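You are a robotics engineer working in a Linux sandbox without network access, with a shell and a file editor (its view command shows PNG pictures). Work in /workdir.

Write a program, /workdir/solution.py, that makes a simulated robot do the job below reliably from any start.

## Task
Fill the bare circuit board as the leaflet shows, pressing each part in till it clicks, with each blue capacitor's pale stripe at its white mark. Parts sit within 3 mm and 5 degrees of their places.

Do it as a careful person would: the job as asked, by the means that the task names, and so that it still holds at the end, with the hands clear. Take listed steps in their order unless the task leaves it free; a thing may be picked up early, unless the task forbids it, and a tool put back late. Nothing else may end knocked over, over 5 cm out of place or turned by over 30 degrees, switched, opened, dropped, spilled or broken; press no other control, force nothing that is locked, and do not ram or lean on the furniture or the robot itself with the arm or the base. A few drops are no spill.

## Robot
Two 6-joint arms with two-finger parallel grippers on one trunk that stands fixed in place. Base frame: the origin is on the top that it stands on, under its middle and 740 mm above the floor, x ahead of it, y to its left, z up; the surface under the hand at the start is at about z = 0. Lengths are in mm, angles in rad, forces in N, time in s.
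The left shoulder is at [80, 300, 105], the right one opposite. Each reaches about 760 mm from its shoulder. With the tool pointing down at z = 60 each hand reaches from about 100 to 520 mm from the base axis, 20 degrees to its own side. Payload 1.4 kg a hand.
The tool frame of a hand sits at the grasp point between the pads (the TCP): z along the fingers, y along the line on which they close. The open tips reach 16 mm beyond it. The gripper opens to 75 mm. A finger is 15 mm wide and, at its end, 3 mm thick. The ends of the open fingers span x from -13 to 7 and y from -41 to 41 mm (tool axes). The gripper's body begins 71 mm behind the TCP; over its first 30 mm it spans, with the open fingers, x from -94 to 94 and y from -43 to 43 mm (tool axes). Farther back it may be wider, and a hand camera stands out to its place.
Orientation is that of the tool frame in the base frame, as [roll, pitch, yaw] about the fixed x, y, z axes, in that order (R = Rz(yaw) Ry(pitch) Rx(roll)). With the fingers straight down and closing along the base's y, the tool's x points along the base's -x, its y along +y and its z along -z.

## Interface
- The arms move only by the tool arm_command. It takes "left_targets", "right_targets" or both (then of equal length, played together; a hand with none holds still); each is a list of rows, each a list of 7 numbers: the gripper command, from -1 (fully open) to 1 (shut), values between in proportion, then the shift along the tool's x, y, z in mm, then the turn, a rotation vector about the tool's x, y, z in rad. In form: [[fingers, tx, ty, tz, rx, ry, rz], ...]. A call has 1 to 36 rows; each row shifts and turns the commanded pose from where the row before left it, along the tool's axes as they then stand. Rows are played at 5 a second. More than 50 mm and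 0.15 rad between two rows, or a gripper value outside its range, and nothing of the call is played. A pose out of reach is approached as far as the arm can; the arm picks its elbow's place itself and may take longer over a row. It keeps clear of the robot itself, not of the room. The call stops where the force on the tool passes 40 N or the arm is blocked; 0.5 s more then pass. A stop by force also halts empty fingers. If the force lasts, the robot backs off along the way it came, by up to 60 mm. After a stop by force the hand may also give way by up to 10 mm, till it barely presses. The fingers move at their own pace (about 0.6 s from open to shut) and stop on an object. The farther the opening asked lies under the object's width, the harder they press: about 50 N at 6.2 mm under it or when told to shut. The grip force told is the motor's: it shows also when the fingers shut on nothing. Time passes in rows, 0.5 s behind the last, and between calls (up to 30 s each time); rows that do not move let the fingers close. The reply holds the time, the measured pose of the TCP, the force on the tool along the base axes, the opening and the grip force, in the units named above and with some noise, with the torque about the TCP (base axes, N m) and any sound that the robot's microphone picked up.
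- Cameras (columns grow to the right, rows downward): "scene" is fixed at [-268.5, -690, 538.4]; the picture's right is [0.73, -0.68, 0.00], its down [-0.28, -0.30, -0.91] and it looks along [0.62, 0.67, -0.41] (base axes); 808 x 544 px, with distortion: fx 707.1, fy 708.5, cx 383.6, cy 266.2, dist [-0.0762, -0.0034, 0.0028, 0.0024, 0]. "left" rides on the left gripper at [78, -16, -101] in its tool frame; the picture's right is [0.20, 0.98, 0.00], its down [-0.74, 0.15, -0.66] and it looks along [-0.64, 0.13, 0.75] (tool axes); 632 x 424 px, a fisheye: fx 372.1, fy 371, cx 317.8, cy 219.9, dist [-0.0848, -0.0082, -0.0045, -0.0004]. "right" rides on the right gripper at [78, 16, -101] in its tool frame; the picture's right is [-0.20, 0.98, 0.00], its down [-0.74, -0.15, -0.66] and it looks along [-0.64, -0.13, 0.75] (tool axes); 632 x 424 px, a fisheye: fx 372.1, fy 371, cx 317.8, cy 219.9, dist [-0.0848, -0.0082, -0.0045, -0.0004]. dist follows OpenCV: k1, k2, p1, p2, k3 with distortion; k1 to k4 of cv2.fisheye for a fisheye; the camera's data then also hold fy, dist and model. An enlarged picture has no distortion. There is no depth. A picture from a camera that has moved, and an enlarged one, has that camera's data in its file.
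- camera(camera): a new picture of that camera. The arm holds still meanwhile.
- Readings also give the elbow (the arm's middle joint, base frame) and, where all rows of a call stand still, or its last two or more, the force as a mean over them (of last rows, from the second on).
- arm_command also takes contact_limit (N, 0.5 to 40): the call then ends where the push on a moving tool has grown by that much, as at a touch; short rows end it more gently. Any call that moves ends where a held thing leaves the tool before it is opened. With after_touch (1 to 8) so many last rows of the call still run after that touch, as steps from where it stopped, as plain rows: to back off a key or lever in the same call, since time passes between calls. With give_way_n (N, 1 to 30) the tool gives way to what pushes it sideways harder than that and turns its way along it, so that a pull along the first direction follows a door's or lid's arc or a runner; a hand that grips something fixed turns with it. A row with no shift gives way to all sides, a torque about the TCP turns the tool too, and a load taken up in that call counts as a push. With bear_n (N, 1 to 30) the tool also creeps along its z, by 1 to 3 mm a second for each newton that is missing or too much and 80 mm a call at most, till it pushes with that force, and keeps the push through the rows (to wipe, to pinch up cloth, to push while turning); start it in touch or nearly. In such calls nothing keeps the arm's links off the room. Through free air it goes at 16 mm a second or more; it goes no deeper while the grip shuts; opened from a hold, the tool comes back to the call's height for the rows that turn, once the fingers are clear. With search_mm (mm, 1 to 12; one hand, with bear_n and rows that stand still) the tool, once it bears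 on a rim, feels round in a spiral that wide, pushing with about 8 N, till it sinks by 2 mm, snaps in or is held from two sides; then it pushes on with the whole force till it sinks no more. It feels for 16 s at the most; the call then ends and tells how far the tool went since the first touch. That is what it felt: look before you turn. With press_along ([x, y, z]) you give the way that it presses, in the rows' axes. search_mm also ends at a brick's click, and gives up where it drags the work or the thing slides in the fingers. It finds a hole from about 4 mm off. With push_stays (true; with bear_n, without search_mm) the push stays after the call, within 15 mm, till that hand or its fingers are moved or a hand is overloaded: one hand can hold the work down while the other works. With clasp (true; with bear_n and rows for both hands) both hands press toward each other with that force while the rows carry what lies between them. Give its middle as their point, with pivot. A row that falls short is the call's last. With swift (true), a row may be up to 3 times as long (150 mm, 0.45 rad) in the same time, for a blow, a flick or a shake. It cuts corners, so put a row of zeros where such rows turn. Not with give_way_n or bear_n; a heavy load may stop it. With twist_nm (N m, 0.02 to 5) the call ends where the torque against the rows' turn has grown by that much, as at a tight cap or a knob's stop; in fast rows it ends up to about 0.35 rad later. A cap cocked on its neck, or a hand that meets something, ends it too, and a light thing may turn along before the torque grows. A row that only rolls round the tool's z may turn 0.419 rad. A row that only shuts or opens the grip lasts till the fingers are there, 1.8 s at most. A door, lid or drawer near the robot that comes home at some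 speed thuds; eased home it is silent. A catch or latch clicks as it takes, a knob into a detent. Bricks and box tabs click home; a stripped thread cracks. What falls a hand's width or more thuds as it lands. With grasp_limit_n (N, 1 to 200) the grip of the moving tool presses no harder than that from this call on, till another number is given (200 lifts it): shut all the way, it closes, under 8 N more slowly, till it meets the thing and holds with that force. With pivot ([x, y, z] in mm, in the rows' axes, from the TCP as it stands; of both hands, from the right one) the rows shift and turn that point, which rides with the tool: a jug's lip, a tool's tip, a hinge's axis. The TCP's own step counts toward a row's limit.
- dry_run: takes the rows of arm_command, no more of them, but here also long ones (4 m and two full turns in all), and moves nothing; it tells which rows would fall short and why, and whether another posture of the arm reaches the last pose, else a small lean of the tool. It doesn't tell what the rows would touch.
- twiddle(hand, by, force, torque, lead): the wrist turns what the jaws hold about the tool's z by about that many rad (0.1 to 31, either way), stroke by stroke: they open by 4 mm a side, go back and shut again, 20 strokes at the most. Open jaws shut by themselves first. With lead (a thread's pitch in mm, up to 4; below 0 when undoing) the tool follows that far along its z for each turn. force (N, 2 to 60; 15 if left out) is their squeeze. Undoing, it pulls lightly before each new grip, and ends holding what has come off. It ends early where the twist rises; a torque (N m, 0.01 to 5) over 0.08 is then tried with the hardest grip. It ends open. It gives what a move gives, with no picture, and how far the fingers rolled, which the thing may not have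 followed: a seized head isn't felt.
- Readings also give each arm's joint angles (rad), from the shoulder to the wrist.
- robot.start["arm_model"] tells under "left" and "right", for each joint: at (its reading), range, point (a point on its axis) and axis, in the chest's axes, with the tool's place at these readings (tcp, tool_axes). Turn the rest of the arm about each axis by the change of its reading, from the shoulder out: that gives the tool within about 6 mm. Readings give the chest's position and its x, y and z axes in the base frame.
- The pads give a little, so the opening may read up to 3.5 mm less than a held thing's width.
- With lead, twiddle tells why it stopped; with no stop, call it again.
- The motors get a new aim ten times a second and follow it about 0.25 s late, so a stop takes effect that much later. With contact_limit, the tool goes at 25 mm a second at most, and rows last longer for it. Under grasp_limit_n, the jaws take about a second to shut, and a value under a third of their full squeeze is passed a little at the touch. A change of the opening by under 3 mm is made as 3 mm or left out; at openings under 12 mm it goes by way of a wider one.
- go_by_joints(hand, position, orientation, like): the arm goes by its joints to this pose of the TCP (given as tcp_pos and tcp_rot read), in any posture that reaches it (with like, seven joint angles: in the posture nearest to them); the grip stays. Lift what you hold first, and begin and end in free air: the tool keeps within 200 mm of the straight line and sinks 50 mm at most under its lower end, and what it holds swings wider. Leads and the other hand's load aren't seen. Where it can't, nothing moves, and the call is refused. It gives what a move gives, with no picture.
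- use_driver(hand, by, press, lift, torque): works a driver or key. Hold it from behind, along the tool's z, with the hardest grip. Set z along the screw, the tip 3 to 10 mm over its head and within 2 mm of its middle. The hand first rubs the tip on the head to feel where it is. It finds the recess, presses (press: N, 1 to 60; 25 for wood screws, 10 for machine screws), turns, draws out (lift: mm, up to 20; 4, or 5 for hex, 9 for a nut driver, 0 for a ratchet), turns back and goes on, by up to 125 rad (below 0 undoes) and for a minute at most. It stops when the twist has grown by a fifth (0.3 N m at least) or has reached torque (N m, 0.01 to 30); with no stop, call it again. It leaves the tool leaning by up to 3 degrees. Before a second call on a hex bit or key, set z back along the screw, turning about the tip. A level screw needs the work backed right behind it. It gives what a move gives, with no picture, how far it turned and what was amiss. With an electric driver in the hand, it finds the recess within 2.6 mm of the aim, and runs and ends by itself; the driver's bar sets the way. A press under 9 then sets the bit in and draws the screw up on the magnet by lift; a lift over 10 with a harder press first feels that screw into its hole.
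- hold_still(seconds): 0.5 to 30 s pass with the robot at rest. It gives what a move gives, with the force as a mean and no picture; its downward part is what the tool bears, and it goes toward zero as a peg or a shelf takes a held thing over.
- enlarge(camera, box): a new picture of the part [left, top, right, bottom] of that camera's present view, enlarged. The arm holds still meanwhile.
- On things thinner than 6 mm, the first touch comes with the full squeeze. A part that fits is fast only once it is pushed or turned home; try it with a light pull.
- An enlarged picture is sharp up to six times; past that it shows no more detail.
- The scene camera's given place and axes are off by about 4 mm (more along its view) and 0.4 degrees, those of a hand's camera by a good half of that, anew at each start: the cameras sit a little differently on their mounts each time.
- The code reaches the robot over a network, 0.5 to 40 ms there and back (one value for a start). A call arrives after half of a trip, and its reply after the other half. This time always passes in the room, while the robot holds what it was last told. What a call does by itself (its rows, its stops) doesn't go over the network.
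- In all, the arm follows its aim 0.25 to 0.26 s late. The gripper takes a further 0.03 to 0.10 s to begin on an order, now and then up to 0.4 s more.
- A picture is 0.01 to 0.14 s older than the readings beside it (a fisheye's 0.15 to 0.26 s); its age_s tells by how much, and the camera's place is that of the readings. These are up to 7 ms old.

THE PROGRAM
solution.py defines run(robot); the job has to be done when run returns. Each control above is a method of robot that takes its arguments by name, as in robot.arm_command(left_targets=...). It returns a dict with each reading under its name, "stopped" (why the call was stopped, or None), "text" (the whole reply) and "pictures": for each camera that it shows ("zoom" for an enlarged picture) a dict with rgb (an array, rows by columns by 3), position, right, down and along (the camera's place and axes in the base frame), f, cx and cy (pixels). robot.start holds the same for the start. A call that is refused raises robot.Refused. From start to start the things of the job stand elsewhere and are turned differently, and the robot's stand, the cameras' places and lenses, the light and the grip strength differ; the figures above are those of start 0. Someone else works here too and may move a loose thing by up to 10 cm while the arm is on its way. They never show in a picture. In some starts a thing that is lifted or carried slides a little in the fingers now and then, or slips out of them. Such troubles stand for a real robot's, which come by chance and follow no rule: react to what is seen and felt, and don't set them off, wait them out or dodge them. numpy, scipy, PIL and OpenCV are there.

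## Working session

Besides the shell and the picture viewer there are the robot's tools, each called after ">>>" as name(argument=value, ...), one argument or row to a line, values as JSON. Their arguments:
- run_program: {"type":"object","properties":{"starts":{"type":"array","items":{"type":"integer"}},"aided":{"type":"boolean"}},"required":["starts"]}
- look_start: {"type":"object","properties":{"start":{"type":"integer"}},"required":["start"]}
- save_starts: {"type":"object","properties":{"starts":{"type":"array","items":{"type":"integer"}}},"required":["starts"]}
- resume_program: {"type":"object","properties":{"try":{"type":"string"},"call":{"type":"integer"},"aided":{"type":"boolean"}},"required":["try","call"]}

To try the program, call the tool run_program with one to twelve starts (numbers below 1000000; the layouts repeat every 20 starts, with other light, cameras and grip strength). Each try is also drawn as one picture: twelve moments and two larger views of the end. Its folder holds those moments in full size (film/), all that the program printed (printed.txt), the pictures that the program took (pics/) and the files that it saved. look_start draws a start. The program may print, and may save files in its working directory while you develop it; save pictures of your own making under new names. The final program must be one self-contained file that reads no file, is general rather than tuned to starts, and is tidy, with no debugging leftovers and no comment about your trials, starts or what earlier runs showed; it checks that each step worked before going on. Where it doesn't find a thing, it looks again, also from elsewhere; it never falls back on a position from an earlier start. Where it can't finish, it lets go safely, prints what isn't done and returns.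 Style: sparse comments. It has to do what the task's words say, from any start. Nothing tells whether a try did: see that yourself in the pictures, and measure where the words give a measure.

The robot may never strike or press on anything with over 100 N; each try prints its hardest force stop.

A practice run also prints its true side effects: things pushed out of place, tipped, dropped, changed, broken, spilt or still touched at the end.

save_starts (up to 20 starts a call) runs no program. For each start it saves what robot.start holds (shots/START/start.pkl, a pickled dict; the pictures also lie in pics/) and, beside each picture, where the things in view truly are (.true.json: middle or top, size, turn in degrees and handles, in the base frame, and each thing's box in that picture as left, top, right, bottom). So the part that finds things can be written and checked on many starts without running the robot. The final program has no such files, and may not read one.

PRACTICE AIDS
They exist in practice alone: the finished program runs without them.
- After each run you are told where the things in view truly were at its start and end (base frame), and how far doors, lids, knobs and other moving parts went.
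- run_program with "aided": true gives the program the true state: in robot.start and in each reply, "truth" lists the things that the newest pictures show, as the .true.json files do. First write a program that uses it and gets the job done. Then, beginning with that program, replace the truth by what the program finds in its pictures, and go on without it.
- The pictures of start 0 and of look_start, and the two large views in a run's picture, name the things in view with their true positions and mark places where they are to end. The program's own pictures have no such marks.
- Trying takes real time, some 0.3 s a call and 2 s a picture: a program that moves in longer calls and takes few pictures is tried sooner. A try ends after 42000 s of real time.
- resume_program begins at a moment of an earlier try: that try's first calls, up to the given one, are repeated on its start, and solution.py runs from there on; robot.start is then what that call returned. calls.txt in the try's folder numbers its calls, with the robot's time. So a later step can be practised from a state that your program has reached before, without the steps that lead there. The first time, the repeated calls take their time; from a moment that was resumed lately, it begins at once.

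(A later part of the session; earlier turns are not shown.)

```bash
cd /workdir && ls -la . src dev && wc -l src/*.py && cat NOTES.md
```

```text
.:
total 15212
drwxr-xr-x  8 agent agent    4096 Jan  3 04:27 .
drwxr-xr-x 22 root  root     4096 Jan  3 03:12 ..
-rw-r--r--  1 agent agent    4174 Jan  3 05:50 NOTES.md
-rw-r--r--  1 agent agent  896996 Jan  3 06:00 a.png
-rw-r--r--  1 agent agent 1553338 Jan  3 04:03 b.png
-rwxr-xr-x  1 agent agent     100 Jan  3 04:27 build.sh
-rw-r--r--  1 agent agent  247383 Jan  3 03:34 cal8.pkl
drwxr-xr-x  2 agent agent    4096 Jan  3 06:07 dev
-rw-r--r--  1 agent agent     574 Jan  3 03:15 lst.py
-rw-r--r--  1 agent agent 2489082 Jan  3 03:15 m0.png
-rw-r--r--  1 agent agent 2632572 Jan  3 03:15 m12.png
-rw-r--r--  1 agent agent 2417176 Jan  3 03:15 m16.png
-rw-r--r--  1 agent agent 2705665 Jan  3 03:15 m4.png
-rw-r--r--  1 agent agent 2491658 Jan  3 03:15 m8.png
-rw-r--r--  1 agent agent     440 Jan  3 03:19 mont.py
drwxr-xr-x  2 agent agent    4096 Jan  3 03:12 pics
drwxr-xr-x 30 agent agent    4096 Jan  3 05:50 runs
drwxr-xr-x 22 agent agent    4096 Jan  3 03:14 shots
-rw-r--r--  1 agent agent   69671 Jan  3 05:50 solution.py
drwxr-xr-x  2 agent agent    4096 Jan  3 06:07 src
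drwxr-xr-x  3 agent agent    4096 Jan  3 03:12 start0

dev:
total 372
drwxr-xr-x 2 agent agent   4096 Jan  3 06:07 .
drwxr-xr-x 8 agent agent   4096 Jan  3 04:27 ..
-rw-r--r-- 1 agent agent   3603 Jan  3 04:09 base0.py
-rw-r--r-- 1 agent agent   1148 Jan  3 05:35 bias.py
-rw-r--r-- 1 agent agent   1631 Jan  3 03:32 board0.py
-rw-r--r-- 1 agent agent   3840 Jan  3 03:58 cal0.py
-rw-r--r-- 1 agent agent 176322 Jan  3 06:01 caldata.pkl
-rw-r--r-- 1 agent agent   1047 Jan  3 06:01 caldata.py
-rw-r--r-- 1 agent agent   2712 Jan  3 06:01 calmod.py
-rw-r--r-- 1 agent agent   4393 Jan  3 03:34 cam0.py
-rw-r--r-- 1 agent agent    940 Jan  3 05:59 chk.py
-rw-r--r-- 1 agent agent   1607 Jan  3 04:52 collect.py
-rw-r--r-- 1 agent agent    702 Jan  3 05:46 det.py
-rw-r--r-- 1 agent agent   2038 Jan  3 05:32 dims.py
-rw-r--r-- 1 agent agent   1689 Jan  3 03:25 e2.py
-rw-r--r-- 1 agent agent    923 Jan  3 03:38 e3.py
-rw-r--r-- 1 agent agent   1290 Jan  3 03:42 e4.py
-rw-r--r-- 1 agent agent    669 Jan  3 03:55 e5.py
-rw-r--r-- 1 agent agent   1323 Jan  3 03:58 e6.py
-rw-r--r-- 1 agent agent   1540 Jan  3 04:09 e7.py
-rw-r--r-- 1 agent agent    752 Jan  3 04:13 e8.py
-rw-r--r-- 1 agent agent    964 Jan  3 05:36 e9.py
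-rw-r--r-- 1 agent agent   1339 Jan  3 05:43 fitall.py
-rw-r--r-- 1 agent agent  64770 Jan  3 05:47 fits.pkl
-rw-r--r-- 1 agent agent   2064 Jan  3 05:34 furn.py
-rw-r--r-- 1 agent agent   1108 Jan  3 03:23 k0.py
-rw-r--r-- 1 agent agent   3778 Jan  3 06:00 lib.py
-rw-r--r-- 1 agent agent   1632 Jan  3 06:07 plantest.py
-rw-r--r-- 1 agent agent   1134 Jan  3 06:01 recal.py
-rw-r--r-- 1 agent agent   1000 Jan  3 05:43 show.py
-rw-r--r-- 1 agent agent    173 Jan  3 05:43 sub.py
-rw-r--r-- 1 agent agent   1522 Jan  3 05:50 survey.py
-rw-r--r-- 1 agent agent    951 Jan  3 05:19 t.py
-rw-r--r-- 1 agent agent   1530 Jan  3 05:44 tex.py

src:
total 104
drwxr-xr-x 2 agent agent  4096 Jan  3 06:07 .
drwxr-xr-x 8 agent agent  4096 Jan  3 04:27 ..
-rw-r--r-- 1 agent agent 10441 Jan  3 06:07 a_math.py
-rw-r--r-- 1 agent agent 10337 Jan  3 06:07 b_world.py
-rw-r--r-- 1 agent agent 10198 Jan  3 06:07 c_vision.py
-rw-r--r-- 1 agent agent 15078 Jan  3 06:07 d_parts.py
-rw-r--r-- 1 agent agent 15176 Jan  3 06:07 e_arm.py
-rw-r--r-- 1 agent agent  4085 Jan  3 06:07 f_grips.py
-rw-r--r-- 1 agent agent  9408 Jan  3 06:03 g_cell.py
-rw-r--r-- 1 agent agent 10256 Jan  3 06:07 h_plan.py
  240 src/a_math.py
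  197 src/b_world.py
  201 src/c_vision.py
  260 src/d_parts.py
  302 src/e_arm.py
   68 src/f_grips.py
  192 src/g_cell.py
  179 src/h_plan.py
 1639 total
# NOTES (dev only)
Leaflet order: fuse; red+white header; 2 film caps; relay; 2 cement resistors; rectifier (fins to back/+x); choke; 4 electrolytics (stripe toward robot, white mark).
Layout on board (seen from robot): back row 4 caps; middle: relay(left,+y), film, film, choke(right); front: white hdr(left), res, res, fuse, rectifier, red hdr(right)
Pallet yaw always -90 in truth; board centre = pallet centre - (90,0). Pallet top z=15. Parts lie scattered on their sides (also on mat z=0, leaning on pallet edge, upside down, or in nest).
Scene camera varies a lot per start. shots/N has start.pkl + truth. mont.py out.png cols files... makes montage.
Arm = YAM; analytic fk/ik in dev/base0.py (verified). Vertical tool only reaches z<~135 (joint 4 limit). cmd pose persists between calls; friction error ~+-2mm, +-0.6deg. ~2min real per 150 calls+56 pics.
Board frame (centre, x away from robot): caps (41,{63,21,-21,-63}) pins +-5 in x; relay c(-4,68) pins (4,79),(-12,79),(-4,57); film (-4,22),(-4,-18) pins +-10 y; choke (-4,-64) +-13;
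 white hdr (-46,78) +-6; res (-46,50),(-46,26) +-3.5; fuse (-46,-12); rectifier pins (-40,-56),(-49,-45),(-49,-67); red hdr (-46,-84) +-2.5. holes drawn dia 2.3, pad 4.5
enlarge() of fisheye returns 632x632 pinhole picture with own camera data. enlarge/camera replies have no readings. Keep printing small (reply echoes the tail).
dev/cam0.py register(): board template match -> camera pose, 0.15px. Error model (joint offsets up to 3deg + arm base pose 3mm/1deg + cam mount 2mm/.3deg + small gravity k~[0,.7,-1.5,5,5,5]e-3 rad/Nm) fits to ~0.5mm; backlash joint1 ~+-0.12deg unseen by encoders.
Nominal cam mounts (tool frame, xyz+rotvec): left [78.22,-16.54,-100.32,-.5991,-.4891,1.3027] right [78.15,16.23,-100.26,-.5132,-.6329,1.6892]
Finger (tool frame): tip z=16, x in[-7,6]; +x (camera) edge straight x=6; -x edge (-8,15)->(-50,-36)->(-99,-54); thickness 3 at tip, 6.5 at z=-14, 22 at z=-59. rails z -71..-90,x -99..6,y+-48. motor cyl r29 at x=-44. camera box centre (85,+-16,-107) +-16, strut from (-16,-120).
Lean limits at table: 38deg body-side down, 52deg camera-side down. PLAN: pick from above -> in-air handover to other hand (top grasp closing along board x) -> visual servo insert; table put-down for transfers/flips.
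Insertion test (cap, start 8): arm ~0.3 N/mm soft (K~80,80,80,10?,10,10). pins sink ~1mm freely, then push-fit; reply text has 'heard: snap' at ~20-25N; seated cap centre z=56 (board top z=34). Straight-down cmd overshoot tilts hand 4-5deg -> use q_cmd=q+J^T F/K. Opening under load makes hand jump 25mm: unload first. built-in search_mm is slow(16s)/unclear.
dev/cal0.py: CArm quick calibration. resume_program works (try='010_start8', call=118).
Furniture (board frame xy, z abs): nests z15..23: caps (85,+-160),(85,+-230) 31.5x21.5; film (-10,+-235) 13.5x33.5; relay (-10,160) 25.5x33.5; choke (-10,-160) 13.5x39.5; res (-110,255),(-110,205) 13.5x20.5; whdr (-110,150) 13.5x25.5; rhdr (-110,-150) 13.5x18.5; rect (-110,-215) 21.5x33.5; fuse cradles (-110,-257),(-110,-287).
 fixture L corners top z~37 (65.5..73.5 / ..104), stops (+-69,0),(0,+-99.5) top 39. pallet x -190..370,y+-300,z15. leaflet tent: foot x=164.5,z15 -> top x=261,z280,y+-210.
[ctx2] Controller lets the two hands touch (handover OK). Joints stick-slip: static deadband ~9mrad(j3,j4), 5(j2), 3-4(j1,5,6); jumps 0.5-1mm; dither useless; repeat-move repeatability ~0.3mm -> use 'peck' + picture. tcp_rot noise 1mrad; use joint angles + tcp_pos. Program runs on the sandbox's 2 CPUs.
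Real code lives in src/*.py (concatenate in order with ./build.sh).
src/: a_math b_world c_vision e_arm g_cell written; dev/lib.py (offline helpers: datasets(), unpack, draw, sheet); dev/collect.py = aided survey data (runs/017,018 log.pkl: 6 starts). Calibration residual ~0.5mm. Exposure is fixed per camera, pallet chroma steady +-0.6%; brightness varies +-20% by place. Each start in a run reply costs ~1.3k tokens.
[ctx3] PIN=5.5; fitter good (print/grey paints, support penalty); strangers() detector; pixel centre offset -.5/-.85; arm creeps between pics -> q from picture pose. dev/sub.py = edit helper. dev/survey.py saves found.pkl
```

```bash
cd /workdir && cat src/a_math.py src/b_world.py
```

```text
"""Fill the circuit board: find each part, turn it upright between the two hands, and press it home.

The world frame is the board's: x away from the robot, y to its left, z up from the mat; lengths in mm.
"""
import functools
import itertools

import cv2
import numpy as np
from scipy import ndimage
from scipy.optimize import least_squares
from scipy.spatial import ConvexHull
from scipy.spatial.transform import Rotation

X, Y, Z = range(3)
UP = np.array([0., 0., 1.])
RANDOM = np.random.default_rng(0)


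# ---------------------------------------------------------------- poses

def pose(rotation=np.eye(3), position=(0, 0, 0)):
    rotation, position = np.asarray(rotation, float), np.asarray(position, float)
    out = np.zeros(np.broadcast_shapes(rotation.shape[:-2], position.shape[:-1]) + (4, 4))
    out[..., :3, :3], out[..., :3, 3], out[..., 3, 3] = rotation, position, 1
    return out


def shift(x=0, y=0, z=0):
    return pose(position=np.stack(np.broadcast_arrays(x, y, z), -1))


def turn(axis, angle):
    out = np.broadcast_to(np.eye(4), np.shape(angle) + (4, 4)).copy()
    i, j, c, s = (axis + 1) % 3, (axis + 2) % 3, np.cos(angle), np.sin(angle)
    out[..., i, i], out[..., i, j], out[..., j, i], out[..., j, j] = c, -s, s, c
    return out


def inv(T):
    back = np.swapaxes(T[..., :3, :3], -1, -2)
    return pose(back, -(back @ T[..., :3, 3:])[..., 0])


def exp6(v):
    v = np.array(v, float)
    return pose(Rotation.from_rotvec(v[..., 3:].reshape(-1, 3)).as_matrix().reshape(v.shape[:-1] + (3, 3)), v[..., :3])


def log6(T):
    spin = Rotation.from_matrix(T[..., :3, :3].reshape(-1, 3, 3)).as_rotvec()
    return np.concatenate([T[..., :3, 3], spin.reshape(T.shape[:-2] + (3,))], -1)


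def about(point, twist):
    """The world motion that shifts and turns about a point."""
    return pose(position=point) @ exp6(twist) @ pose(position=-np.asarray(point))


def twist_at(point, motion):
    return log6(pose(position=-np.asarray(point)) @ motion @ pose(position=point))


def apply(T, points):
    points = np.asarray(points)
    if points.ndim == 1:
        return T[..., :3, :3] @ points + T[..., :3, 3]
    return points @ np.swapaxes(T[..., :3, :3], -1, -2) + T[..., None, :3, 3]


def norm(v):
    return np.sqrt(np.einsum('...i,...i', v, v))


def unit(v):
    v = np.asarray(v, float)
    return v / (norm(v)[..., None] + 1e-12)


def angle_between(A, B):
    return np.arccos(np.clip(((A[..., :3, :3] * B[..., :3, :3]).sum((-1, -2)) - 1) / 2, -1, 1))


def grid(*axes):
    return np.stack(np.meshgrid(*axes, indexing='ij'), -1).reshape(-1, len(axes))


# ---------------------------------------------------------------- shapes

class Solid:
    """A convex piece of one colour; outlined is how much its edges count in a picture."""

    def __init__(self, corners, paint, outlined=1.):
        corners = np.asarray(corners, float)
        hull = ConvexHull(corners)
        first = (np.abs(hull.equations[:, None] - hull.equations).max(2) < 1e-4).argmax(1)
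        self.planes = hull.equations[np.unique(first)].astype(np.float32)
        self.corners, self.paint, self.outlined = corners[hull.vertices], paint, outlined
        self.low, self.high = corners.min(0), corners.max(0)
        self.centre = (self.low + self.high) / 2
        self.radius = norm(self.corners - self.centre).max()
        self.triangles = [(corners[t], e[:3]) for t, e in zip(hull.simplices, hull.equations)]
        self.edges = [(*corners[np.delete(hull.simplices[i], k)], hull.equations[i, :3], hull.equations[j, :3])
                      for i, row in enumerate(hull.neighbors) for k, j in enumerate(row) if first[i] < first[j]]

    def distance(self, points):
        return (self.planes[:, :3] @ points.T + self.planes[:, 3:]).max(0)


def box(xs, ys, zs, paint, outlined=1.):
    return Solid(grid(*[(-s / 2, s / 2) if np.isscalar(s) else s for s in (xs, ys, zs)]), paint, outlined)


def circle(radius, z=0, x=0, y=0, sides=32):
    a = np.arange(sides) * 2 * np.pi / sides
    return np.stack([x + radius * np.cos(a), y + radius * np.sin(a), z + 0 * a], 1)


def rectangle(length, width, z=0, x=0, y=0):
    return np.array([(x + i * length / 2, y + j * width / 2, z) for i, j in ((1, 1), (-1, 1), (-1, -1), (1, -1))])


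def lathe(profile, paint, T=np.eye(4), sides=32, outlined=1.):
    return Solid(apply(T, np.concatenate([circle(r, z, sides=sides) for r, z in profile])), paint, outlined)


def outline(loop, normal=UP, bright=0):
    """Printed edges round an anticlockwise loop; bright is above 0 where the inside is the lighter."""
    return [(a, b, np.array(normal, float), bright) for a, b in zip(loop, np.roll(loop, -1, 0))]


class Body:
    """Solids and printed edges, sampled for matching with pictures and for collision checks."""

    def __init__(self, solids, marks=(), step=2.5, repaint=None):
        self.solids = solids
        self.corners = np.concatenate([s.corners for s in solids])
        self.centre = (self.corners.min(0) + self.corners.max(0)) / 2
        self.radius = norm(self.corners - self.centre).max()
        self.marks, self.step, self.repaint = marks, step, repaint
        self._edges = self._skin = None

    def buried(self, points, depth):
        return np.min([s.distance(points) for s in self.solids], 0) < -depth

    @property
    def edges(self):
        """Rows of point, direction, the two faces' normals, length, sharpness and polarity."""
        if self._edges is None:
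            lines = [(*e, e[2] @ e[3] < .7, 0, s.outlined) for s in self.solids if s.outlined for e in s.edges]
            lines += [(a, b, n, n, True, bright, 1) for a, b, n, bright in self.marks]
            rows = []
            for a, b, n1, n2, sharp, bright, weight in lines:
                length = norm(b - a)
                count = int(np.clip(np.round(length / self.step), 1, 40))
                rows += [np.r_[a + (b - a) * (k + .5) / count, (b - a) / length, n1, n2,
                               weight * min(length / count, 1.5 * self.step), sharp, bright] for k in range(count)]
            rows = np.array(rows)
            self._edges = rows[~self.buried(rows[:, :3], .05)]
        return self._edges

    @property
    def skin(self):
        """Surface points with their normals, areas and paints."""
        if self._skin is None:
            faces = [(t, n, s.paint) for s in self.solids for t, n in s.triangles]
            corners = np.array([f[0] for f in faces])
            ends = np.cumsum(norm(np.cross(corners[:, 1] - corners[:, 0], corners[:, 2] - corners[:, 0])) / 2)
            k = np.arange(int(np.clip(ends[-1] / 5, 250, 700)))
            which = np.searchsorted(ends, (k + .5) / len(k) * ends[-1])
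            a, b = np.sqrt(k * .7548777 % 1)[:, None], (k * .5698403 % 1)[:, None]
            points = (1 - a) * corners[which, 0] + a * (1 - b) * corners[which, 1] + a * b * corners[which, 2]
            normals = np.array([faces[i][1] for i in which])
            paints = np.array([faces[i][2] for i in which], object)
            if self.repaint:
                self.repaint(points, paints)
            keep = ~self.buried(points + .2 * normals, 0)
            self._skin = points[keep], normals[keep], ends[-1] / len(k), paints[keep]
        return self._skin


def cast(scene, origin, rays):
    """Distance along each unit ray to the first solid of the scene, that solid's paint, and its body's index."""
    rays = rays.astype(np.float32)
    depth, paint, owner = np.full(len(rays), 1e4, np.float32), np.zeros(len(rays), int), np.full(len(rays), -1)

    def towards(directions, offset, radius):
        return directions @ offset.astype(np.float32) > (np.sqrt(offset @ offset - radius ** 2)
                                                         if offset @ offset > radius ** 2 else -1e9)

    for index, (body, T) in enumerate(scene):
        near = np.flatnonzero(towards(rays, apply(T, body.centre) - origin, body.radius))
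        if not len(near):
            continue
        start, local = apply(inv(T), origin), rays[near] @ T[:3, :3].astype(np.float32)
        for solid in body.solids:
            some = np.flatnonzero(towards(local, solid.centre - start, solid.radius))
            height = (solid.planes[:, :3] @ start + solid.planes[:, 3]).astype(np.float32)
            if not len(some) or height.max() <= 0:
                continue
            rate = solid.planes[:, :3] @ local[some].T
            front = height > 0
            enter = (height[front, None] / np.maximum(-rate[front], 1e-9)).max(0)
            leave = (-height[~front, None] / np.maximum(rate[~front], 1e-9)).min(0)
            hit = (enter < leave) & (enter < depth[near[some]])
            where = near[some[hit]]
            depth[where], paint[where], owner[where] = enter[hit], PAINTS.index(solid.paint), index
    return depth, paint, owner


def in_sight(scene, origin, points, slack=.4):
    return cast(scene, origin, unit(points - origin))[0] > norm(points - origin) - slack


def clearance(scene, points, radii=0., most=10.):
    """Least gap between the scene and each set of balls (..., n, 3), up to a limit."""
    shape = points.shape[:-1]
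    flat = points.reshape(-1, 3).astype(np.float32)
    radii = np.broadcast_to(np.float32(radii), shape).ravel()
    gap = np.full(len(flat), most, np.float32)
    for body, T in scene:
        corners = apply(T, body.corners)
        near = np.flatnonzero(flat[:, Z] - radii < corners[:, Z].max() + most)
        for axis in (X, Y):
            value, reach = flat[near, axis], radii[near] + most
            near = near[(value > corners[:, axis].min() - reach) & (value < corners[:, axis].max() + reach)]
        if not len(near):
            continue
        local, reach = apply(inv(T).astype(np.float32), flat[near]), radii[near] + most
        columns = np.ascontiguousarray(local.T)
        low, high = columns.min(1) - reach.max(), columns.max(1) + reach.max()
        for solid in body.solids:
            if (solid.low > high).any() or (solid.high < low).any():
                continue
            middle, half = np.float32(solid.centre)[:, None], np.float32(solid.high - solid.low)[:, None] / 2
            some = np.flatnonzero((np.abs(columns - middle) - half).max(0) < reach)
            if len(some):
                where = near[some]
                gap[where] = np.minimum(gap[where], solid.distance(local[some]) - radii[where])
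    return gap.reshape(shape).min(-1)


# ---------------------------------------------------------------- the kit

PAINTS = ['other', 'mat', 'pallet', 'navy', 'board', 'robot', 'brass',
          'white', 'metal', 'red', 'yellow', 'black', 'coil', 'blue', 'stripe', 'grey', 'print']
PALLET_TOP, BOARD_TOP, PIN = 15., 34., 5.5


class Kind:
    """A sort of part. Its frame has z up from the board, x across its thickness and y along its width."""

    def __init__(self, name, size, solids, pins=(), marks=(), repaint=None):
        self.name, self.size, self.pins = name, np.array(size, float), np.array(pins, float).reshape(-1, 2)
        legs = [lathe([(.9, 0), (.9, 2 - PIN), (.25, -PIN)], 'metal', shift(x, y), 8, 1.6) for x, y in pins]
        self.body = Body(solids + legs, marks, repaint=repaint)
        self.bulk = Body(solids)
        self.middle = np.array([0, 0, size[Z] / 2])
        self.points = np.concatenate([self.bulk.skin[0][::4], self.bulk.edges[::2, :3], np.c_[self.pins, -PIN + 0 * self.pins[:, 0]]])
        self.paints = sorted(set(self.body.skin[3]) - {'other', 'grey', 'print'})


def block(name, size, paint, pins, marks=(), lettering=(0, 0), bevel=.15):
    def repaint(points, paints):
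        paints[(points[:, Z] > size[Z] - .5) & (np.abs(points[:, :2]) < lettering).all(1)] = 'print'

    return Kind(name, size, [box(size[X] - 2 * bevel, size[Y] - 2 * bevel, (bevel, size[Z] - bevel), paint)], pins, marks, repaint)


def header(name, width, paint, pitch):
    return block(name, (10, width, 13), paint, [(0, -pitch / 2), (0, pitch / 2)], outline(rectangle(7.6, width - 2.4, 13)), bevel=0)


def paint_capacitor(points, paints):
    x, y, z = points.T
    around = np.degrees(np.arctan2(y, x))
    paints[(np.abs(around) > 160) & (z > .3)] = 'stripe'
    paints[(np.abs(around + 72) < 45) & (np.abs(z - 30) < 6)] = 'print'
    paints[(np.hypot(x, y) < 11.5) & (z > 49)] = 'grey'


def paint_choke(points, paints):
    paints[np.hypot(points[:, Y], points[:, Z] - 19) < 6] = 'other'


FUSE = Kind('fuse', (10.3, 38, 10),
            [lathe([(r, a), (r, b)], paint, shift(z=5) @ turn(X, np.pi / 2), 20)
             for r, a, b, paint in ((5.15, -19, -10, 'metal'), (4.85, -10, 10, 'white'), (5.15, 10, 19, 'metal'))])
RED = header('red header', 12, 'red', 5)
WHITE = header('white header', 20, 'white', 12)
FILM = block('film capacitor', (11, 26, 20), 'yellow', [(0, -10), (0, 10)], lettering=(2, 10.5))
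RELAY = block('relay', (27, 32, 20), 'black', [(8, 11), (-8, 11), (0, -11)],
              outline(rectangle(24, 1.8, 19.9, y=14), bright=.9), (8, 13))
RESISTOR = block('resistor', (10, 14, 25), 'white', [(0, -3.5), (0, 3.5)], lettering=(3.8, 4.2))
RECTIFIER = Kind('rectifier', (15, 30, 32),
                 [box((-7.2, -2.3), 29.8, (0, 21), 'black'), box((-2.3, 1.5), 30, (0, 32), 'metal')]
                 + [box((1.5, 7.5), (y - .75, y + .75), (0, 32), 'metal', .4) for y in np.linspace(-14.25, 14.25, 6)],
                 [(4.5, 0), (-4.5, 11), (-4.5, -11)])
CHOKE = Kind('choke', (22, 34, 35),
             [box(21.8, 33.8, (.1, 2.9), 'black'),
              lathe([(10.5 + 6 * np.cos(a), 6.5 * np.sin(a)) for a in np.linspace(-1.5, 1.5, 6)], 'coil',
                    shift(z=19) @ turn(Y, np.pi / 2), 16, .25)],
             [(0, -13), (0, 13)], repaint=paint_choke)
CAPACITOR = Kind('capacitor', (32, 32, 50), [lathe([(16, .2), (16, 49), (15.65, 49.65), (15, 50)], 'blue')], [(-5, 0), (5, 0)],
                 [(np.array([-15.1, y, 24.5 - 4.4 * y]), np.array([-15.1, y, 24.5 + 4.4 * y]), unit([-15.1, y, 0]), 5.5)
                  for y in (-5.5, 5.5)] + outline(circle(11.5, 50)), paint_capacitor)

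CAPACITOR_ROW = (63, 21, -21, -63)
LEAFLET = [(FUSE, -46, -12), (RED, -46, -84), (WHITE, -46, 78), (FILM, -4, 22), (FILM, -4, -18), (RELAY, -4, 68),
           (RESISTOR, -46, 50), (RESISTOR, -46, 26), (RECTIFIER, -44.5, -56), (CHOKE, -4, -64),
           *[(CAPACITOR, 41, y) for y in CAPACITOR_ROW]]
KINDS = list(dict.fromkeys(kind for kind, _, _ in LEAFLET))
NESTS = ([(85, y, 31.5, 21.5) for y in (160, 230, -160, -230)] + [(-10, y, 13.5, 33.5) for y in (235, -235)]
         + [(-10, 160, 25.5, 33.5), (-10, -160, 13.5, 39.5), (-110, 255, 13.5, 20.5), (-110, 205, 13.5, 20.5),
            (-110, 150, 13.5, 25.5), (-110, -150, 13.5, 18.5), (-110, -215, 21.5, 33.5)])


def silkscreen():
    """Loops of the board's print from the outermost inwards, each with its light band's half width (below 0: outside it)."""
    loops = []
    for kind, x, y in LEAFLET[1:]:
        for grow, bright in ((1, .35), (.3, -.35)):
            loops.append((circle(16 + grow, BOARD_TOP, x, y) if kind is CAPACITOR else
                          rectangle(*kind.size[:2] + 2 * grow, BOARD_TOP, x, y), bright))
        for px, py in kind.pins:
            loops += [(circle(r, BOARD_TOP, x + px, y + py, 10), bright) for r, bright in ((2.3, .55), (1.2, -.55))]
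    return loops + [(rectangle(9, 12, BOARD_TOP, 24, y), 4.5) for y in CAPACITOR_ROW]


def fixture():
    solids = []
    for i, j in grid((1, -1), (1, -1)):
        solids += [box((65.5 * i, 73.5 * i), (73 * j, 103.5 * j), (PALLET_TOP, 37), 'navy'),
                   box((43 * i, 65.5 * i), (95.5 * j, 103.5 * j), (PALLET_TOP, 37), 'navy')]
    for i in (1, -1):
        solids += [box((66 * i, 72 * i), 12, (PALLET_TOP, 39), 'navy'), box(12, (96.5 * i, 102.5 * i), (PALLET_TOP, 39), 'navy')]
    return solids


BOARD = Body([box(130, 190, (BOARD_TOP - 3, BOARD_TOP), 'board')] + fixture(),
             [mark for loop, bright in silkscreen() for mark in outline(loop, UP, bright)], 4)
CLIPS = Body([box((-52.5, -39.5), (y - 4.5, y + 4.5), (BOARD_TOP, 45), 'brass', 0) for y in (-27.5, 3.5)])
PALLET = Body([box((-190, 370), 600, (0, PALLET_TOP), 'pallet')], step=4)
BLOCKS = Body([box((x - a / 2, x + a / 2), (y - b / 2, y + b / 2), (PALLET_TOP + .7, 23), 'navy') for x, y, a, b in NESTS]
              + [box((-117.5, -102.5), (y - 4, y + 4), (PALLET_TOP, 28), 'navy', 0) for y in (-257, -287)], step=4)
TENT = Body([Solid([(x, y, z) for x, z in ((164.5, 15), (261, 280), (360, 15)) for y in (-210, 210)], 'other', 0)])
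MAT = Body([box(2400, 2400, (-20, 0), 'mat', 0)])
FURNITURE = [(body, np.eye(4)) for body in (PALLET, MAT, BOARD, CLIPS, BLOCKS, TENT)]
GROUND = FURNITURE[:2]


# ---------------------------------------------------------------- the robot's build

SIDE = {'left': 1, 'right': -1}
LOW = np.array([-2.58, -1.535, .035, -1.535, -1.535, -2.059])
HIGH = np.array([2.58, 2.059, 3.054, 1.535, 1.535, 2.059])
WRIST_TO_TCP = np.array([44, 0, 166.3])
FLIP = turn(Y, np.pi)
TIP = 16.
FINGER_SECTIONS = [(TIP, -7.5, 3), (-14, -32, 6.5), (-36, -50, 13.5), (-56, -99, 22), (-71, -99, 22)]


def link_frames(q):
    """Shoulder, upper arm, forearm, wrist and tool frames, from the arm's foot."""
    q = np.moveaxis(q, -1, 0)
    shoulder = turn(Z, q[0]) @ shift(20)
    upper = shoulder @ turn(Y, q[1])
    fore = upper @ shift(z=264) @ turn(Y, q[2] - np.pi / 2)
    wrist = fore @ shift(245, 0, 60) @ turn(Y, q[3] - np.pi / 2)
    tool = wrist @ shift(z=-74) @ turn(X, q[4]) @ turn(Z, q[5]) @ FLIP @ shift(*WRIST_TO_TCP)
    return shoulder, upper, fore, wrist, tool


def forward(q):
    return link_frames(q)[-1]


def backward(T):
    """Joint angles for tool poses given from the arm's foot; nan where out of reach."""
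    x, y, z = np.moveaxis(apply(T, -WRIST_TO_TCP), -1, 0)
    swing = np.arctan2(y, x)
    M = turn(Z, -swing) @ T @ FLIP
    pitch = np.arctan2(M[..., 0, 2], M[..., 2, 2])
    r, z = np.hypot(x, y) - 20 + 74 * np.sin(pitch), z + 74 * np.cos(pitch)
    span = np.hypot(r, z)
    cosine = (264 ** 2 + span ** 2 - 245 ** 2 - 60 ** 2) / (2 * 264 * span)
    lift = np.arctan2(r, z) - np.arccos(np.where(np.abs(cosine) < 1, cosine, np.nan))
    fore = np.arctan2(264 * np.cos(lift) - z, r - 264 * np.sin(lift)) + np.arctan2(60, 245)
    return np.stack([swing, lift, fore - lift + np.pi / 2, pitch - fore + np.pi / 2,
                     np.arcsin(np.clip(-M[..., 1, 2], -1, 1)), np.arctan2(M[..., 1, 0], M[..., 1, 1])], -1)


def jacobian(q, point=np.zeros(3)):
    """Motion of a point of the tool, and the tool's turn, for each joint."""
    T = forward(q)
    return twist_at(apply(T, point), forward(q + 1e-5 * np.eye(6)) @ inv(T)).T / 1e-5


def slack(q):
    return np.nan_to_num(np.minimum(q - LOW, HIGH - q).min(-1), nan=-9)


def finger_section(z):
    zs, backs, thicknesses = np.array(FINGER_SECTIONS)[::-1].T
    return np.interp(z, zs, backs), np.interp(z, zs, thicknesses)


def finger_points():
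    points = []
    for z, step in ((16, 2.5), (14, 20), (12, 6), (10, 20), (7.5, 6), (5, 30), (2, 7), (-2, 30), (-7, 8), (-14, 9), (-24, 12), (-36, 16),
                    (-46, 20), (-56, 25)):
        back, thickness = finger_section(z)
        points += [(x, y, z) for x in np.linspace(back, 6.5, int((6.5 - back) / step) + 2) for y in (0, thickness)]
    return np.array(points)


FINGER = Body([Solid([(x, y, z) for z, back, thickness in pair for x in (back, 6.5) for y in (0, thickness)], 'robot')
               for pair in zip(FINGER_SECTIONS, FINGER_SECTIONS[1:])])
FINGERS = {1: FINGER, -1: Body([Solid(s.corners * [1, -1, 1], 'robot') for s in FINGER.solids])}
FINGER_POINTS = finger_points()
RAILS = Body([box((-99, 8), 98, (-92, -70), 'robot')])
LINKS = [Body([box(84, 84, (-105, 45), 'robot')]), Body([box(80, 84, (0, 305), 'robot')]),
         Body([box((-42, 285), 76, (0, 100), 'robot')]), Body([box((-42, 78), 76, (-108, 40), 'robot')])]
LINK_BALLS = [np.zeros((0, 3)), grid([0], [0], [80, 140, 200, 264]), grid([0, 60, 120, 180, 245], [0], [55]),
              grid([0, 40], [0], [-74, -30])]


def palm(camera):
    """The gripper's body with its camera, as solids and as balls."""
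    lens = camera[:3, 3] - 10 * camera[:3, 2]
    strut = np.linspace((-16, lens[Y] / 2, -122), lens + (0, 0, -8), 7)
    body = Body([*RAILS.solids, lathe([(31, -170), (31, -90)], 'robot', shift(-44), 10),
                 Solid(np.concatenate([grid(*[(-7, 7)] * 3) + end for end in strut[[0, -1]]]), 'robot'),
                 Solid(apply(camera, grid((-17, 17), (-17, 17), (-30, -1))), 'robot')])
    balls = [(*p, 13) for p in grid(np.linspace(-89, -2, 6), np.linspace(-39, 39, 5), [-81])]
    balls += [(-44, 0, z, 34) for z in (-105, -135)] + [(*p, 10) for p in strut] + [(*lens, 25)]
    return body, np.array(balls)
```

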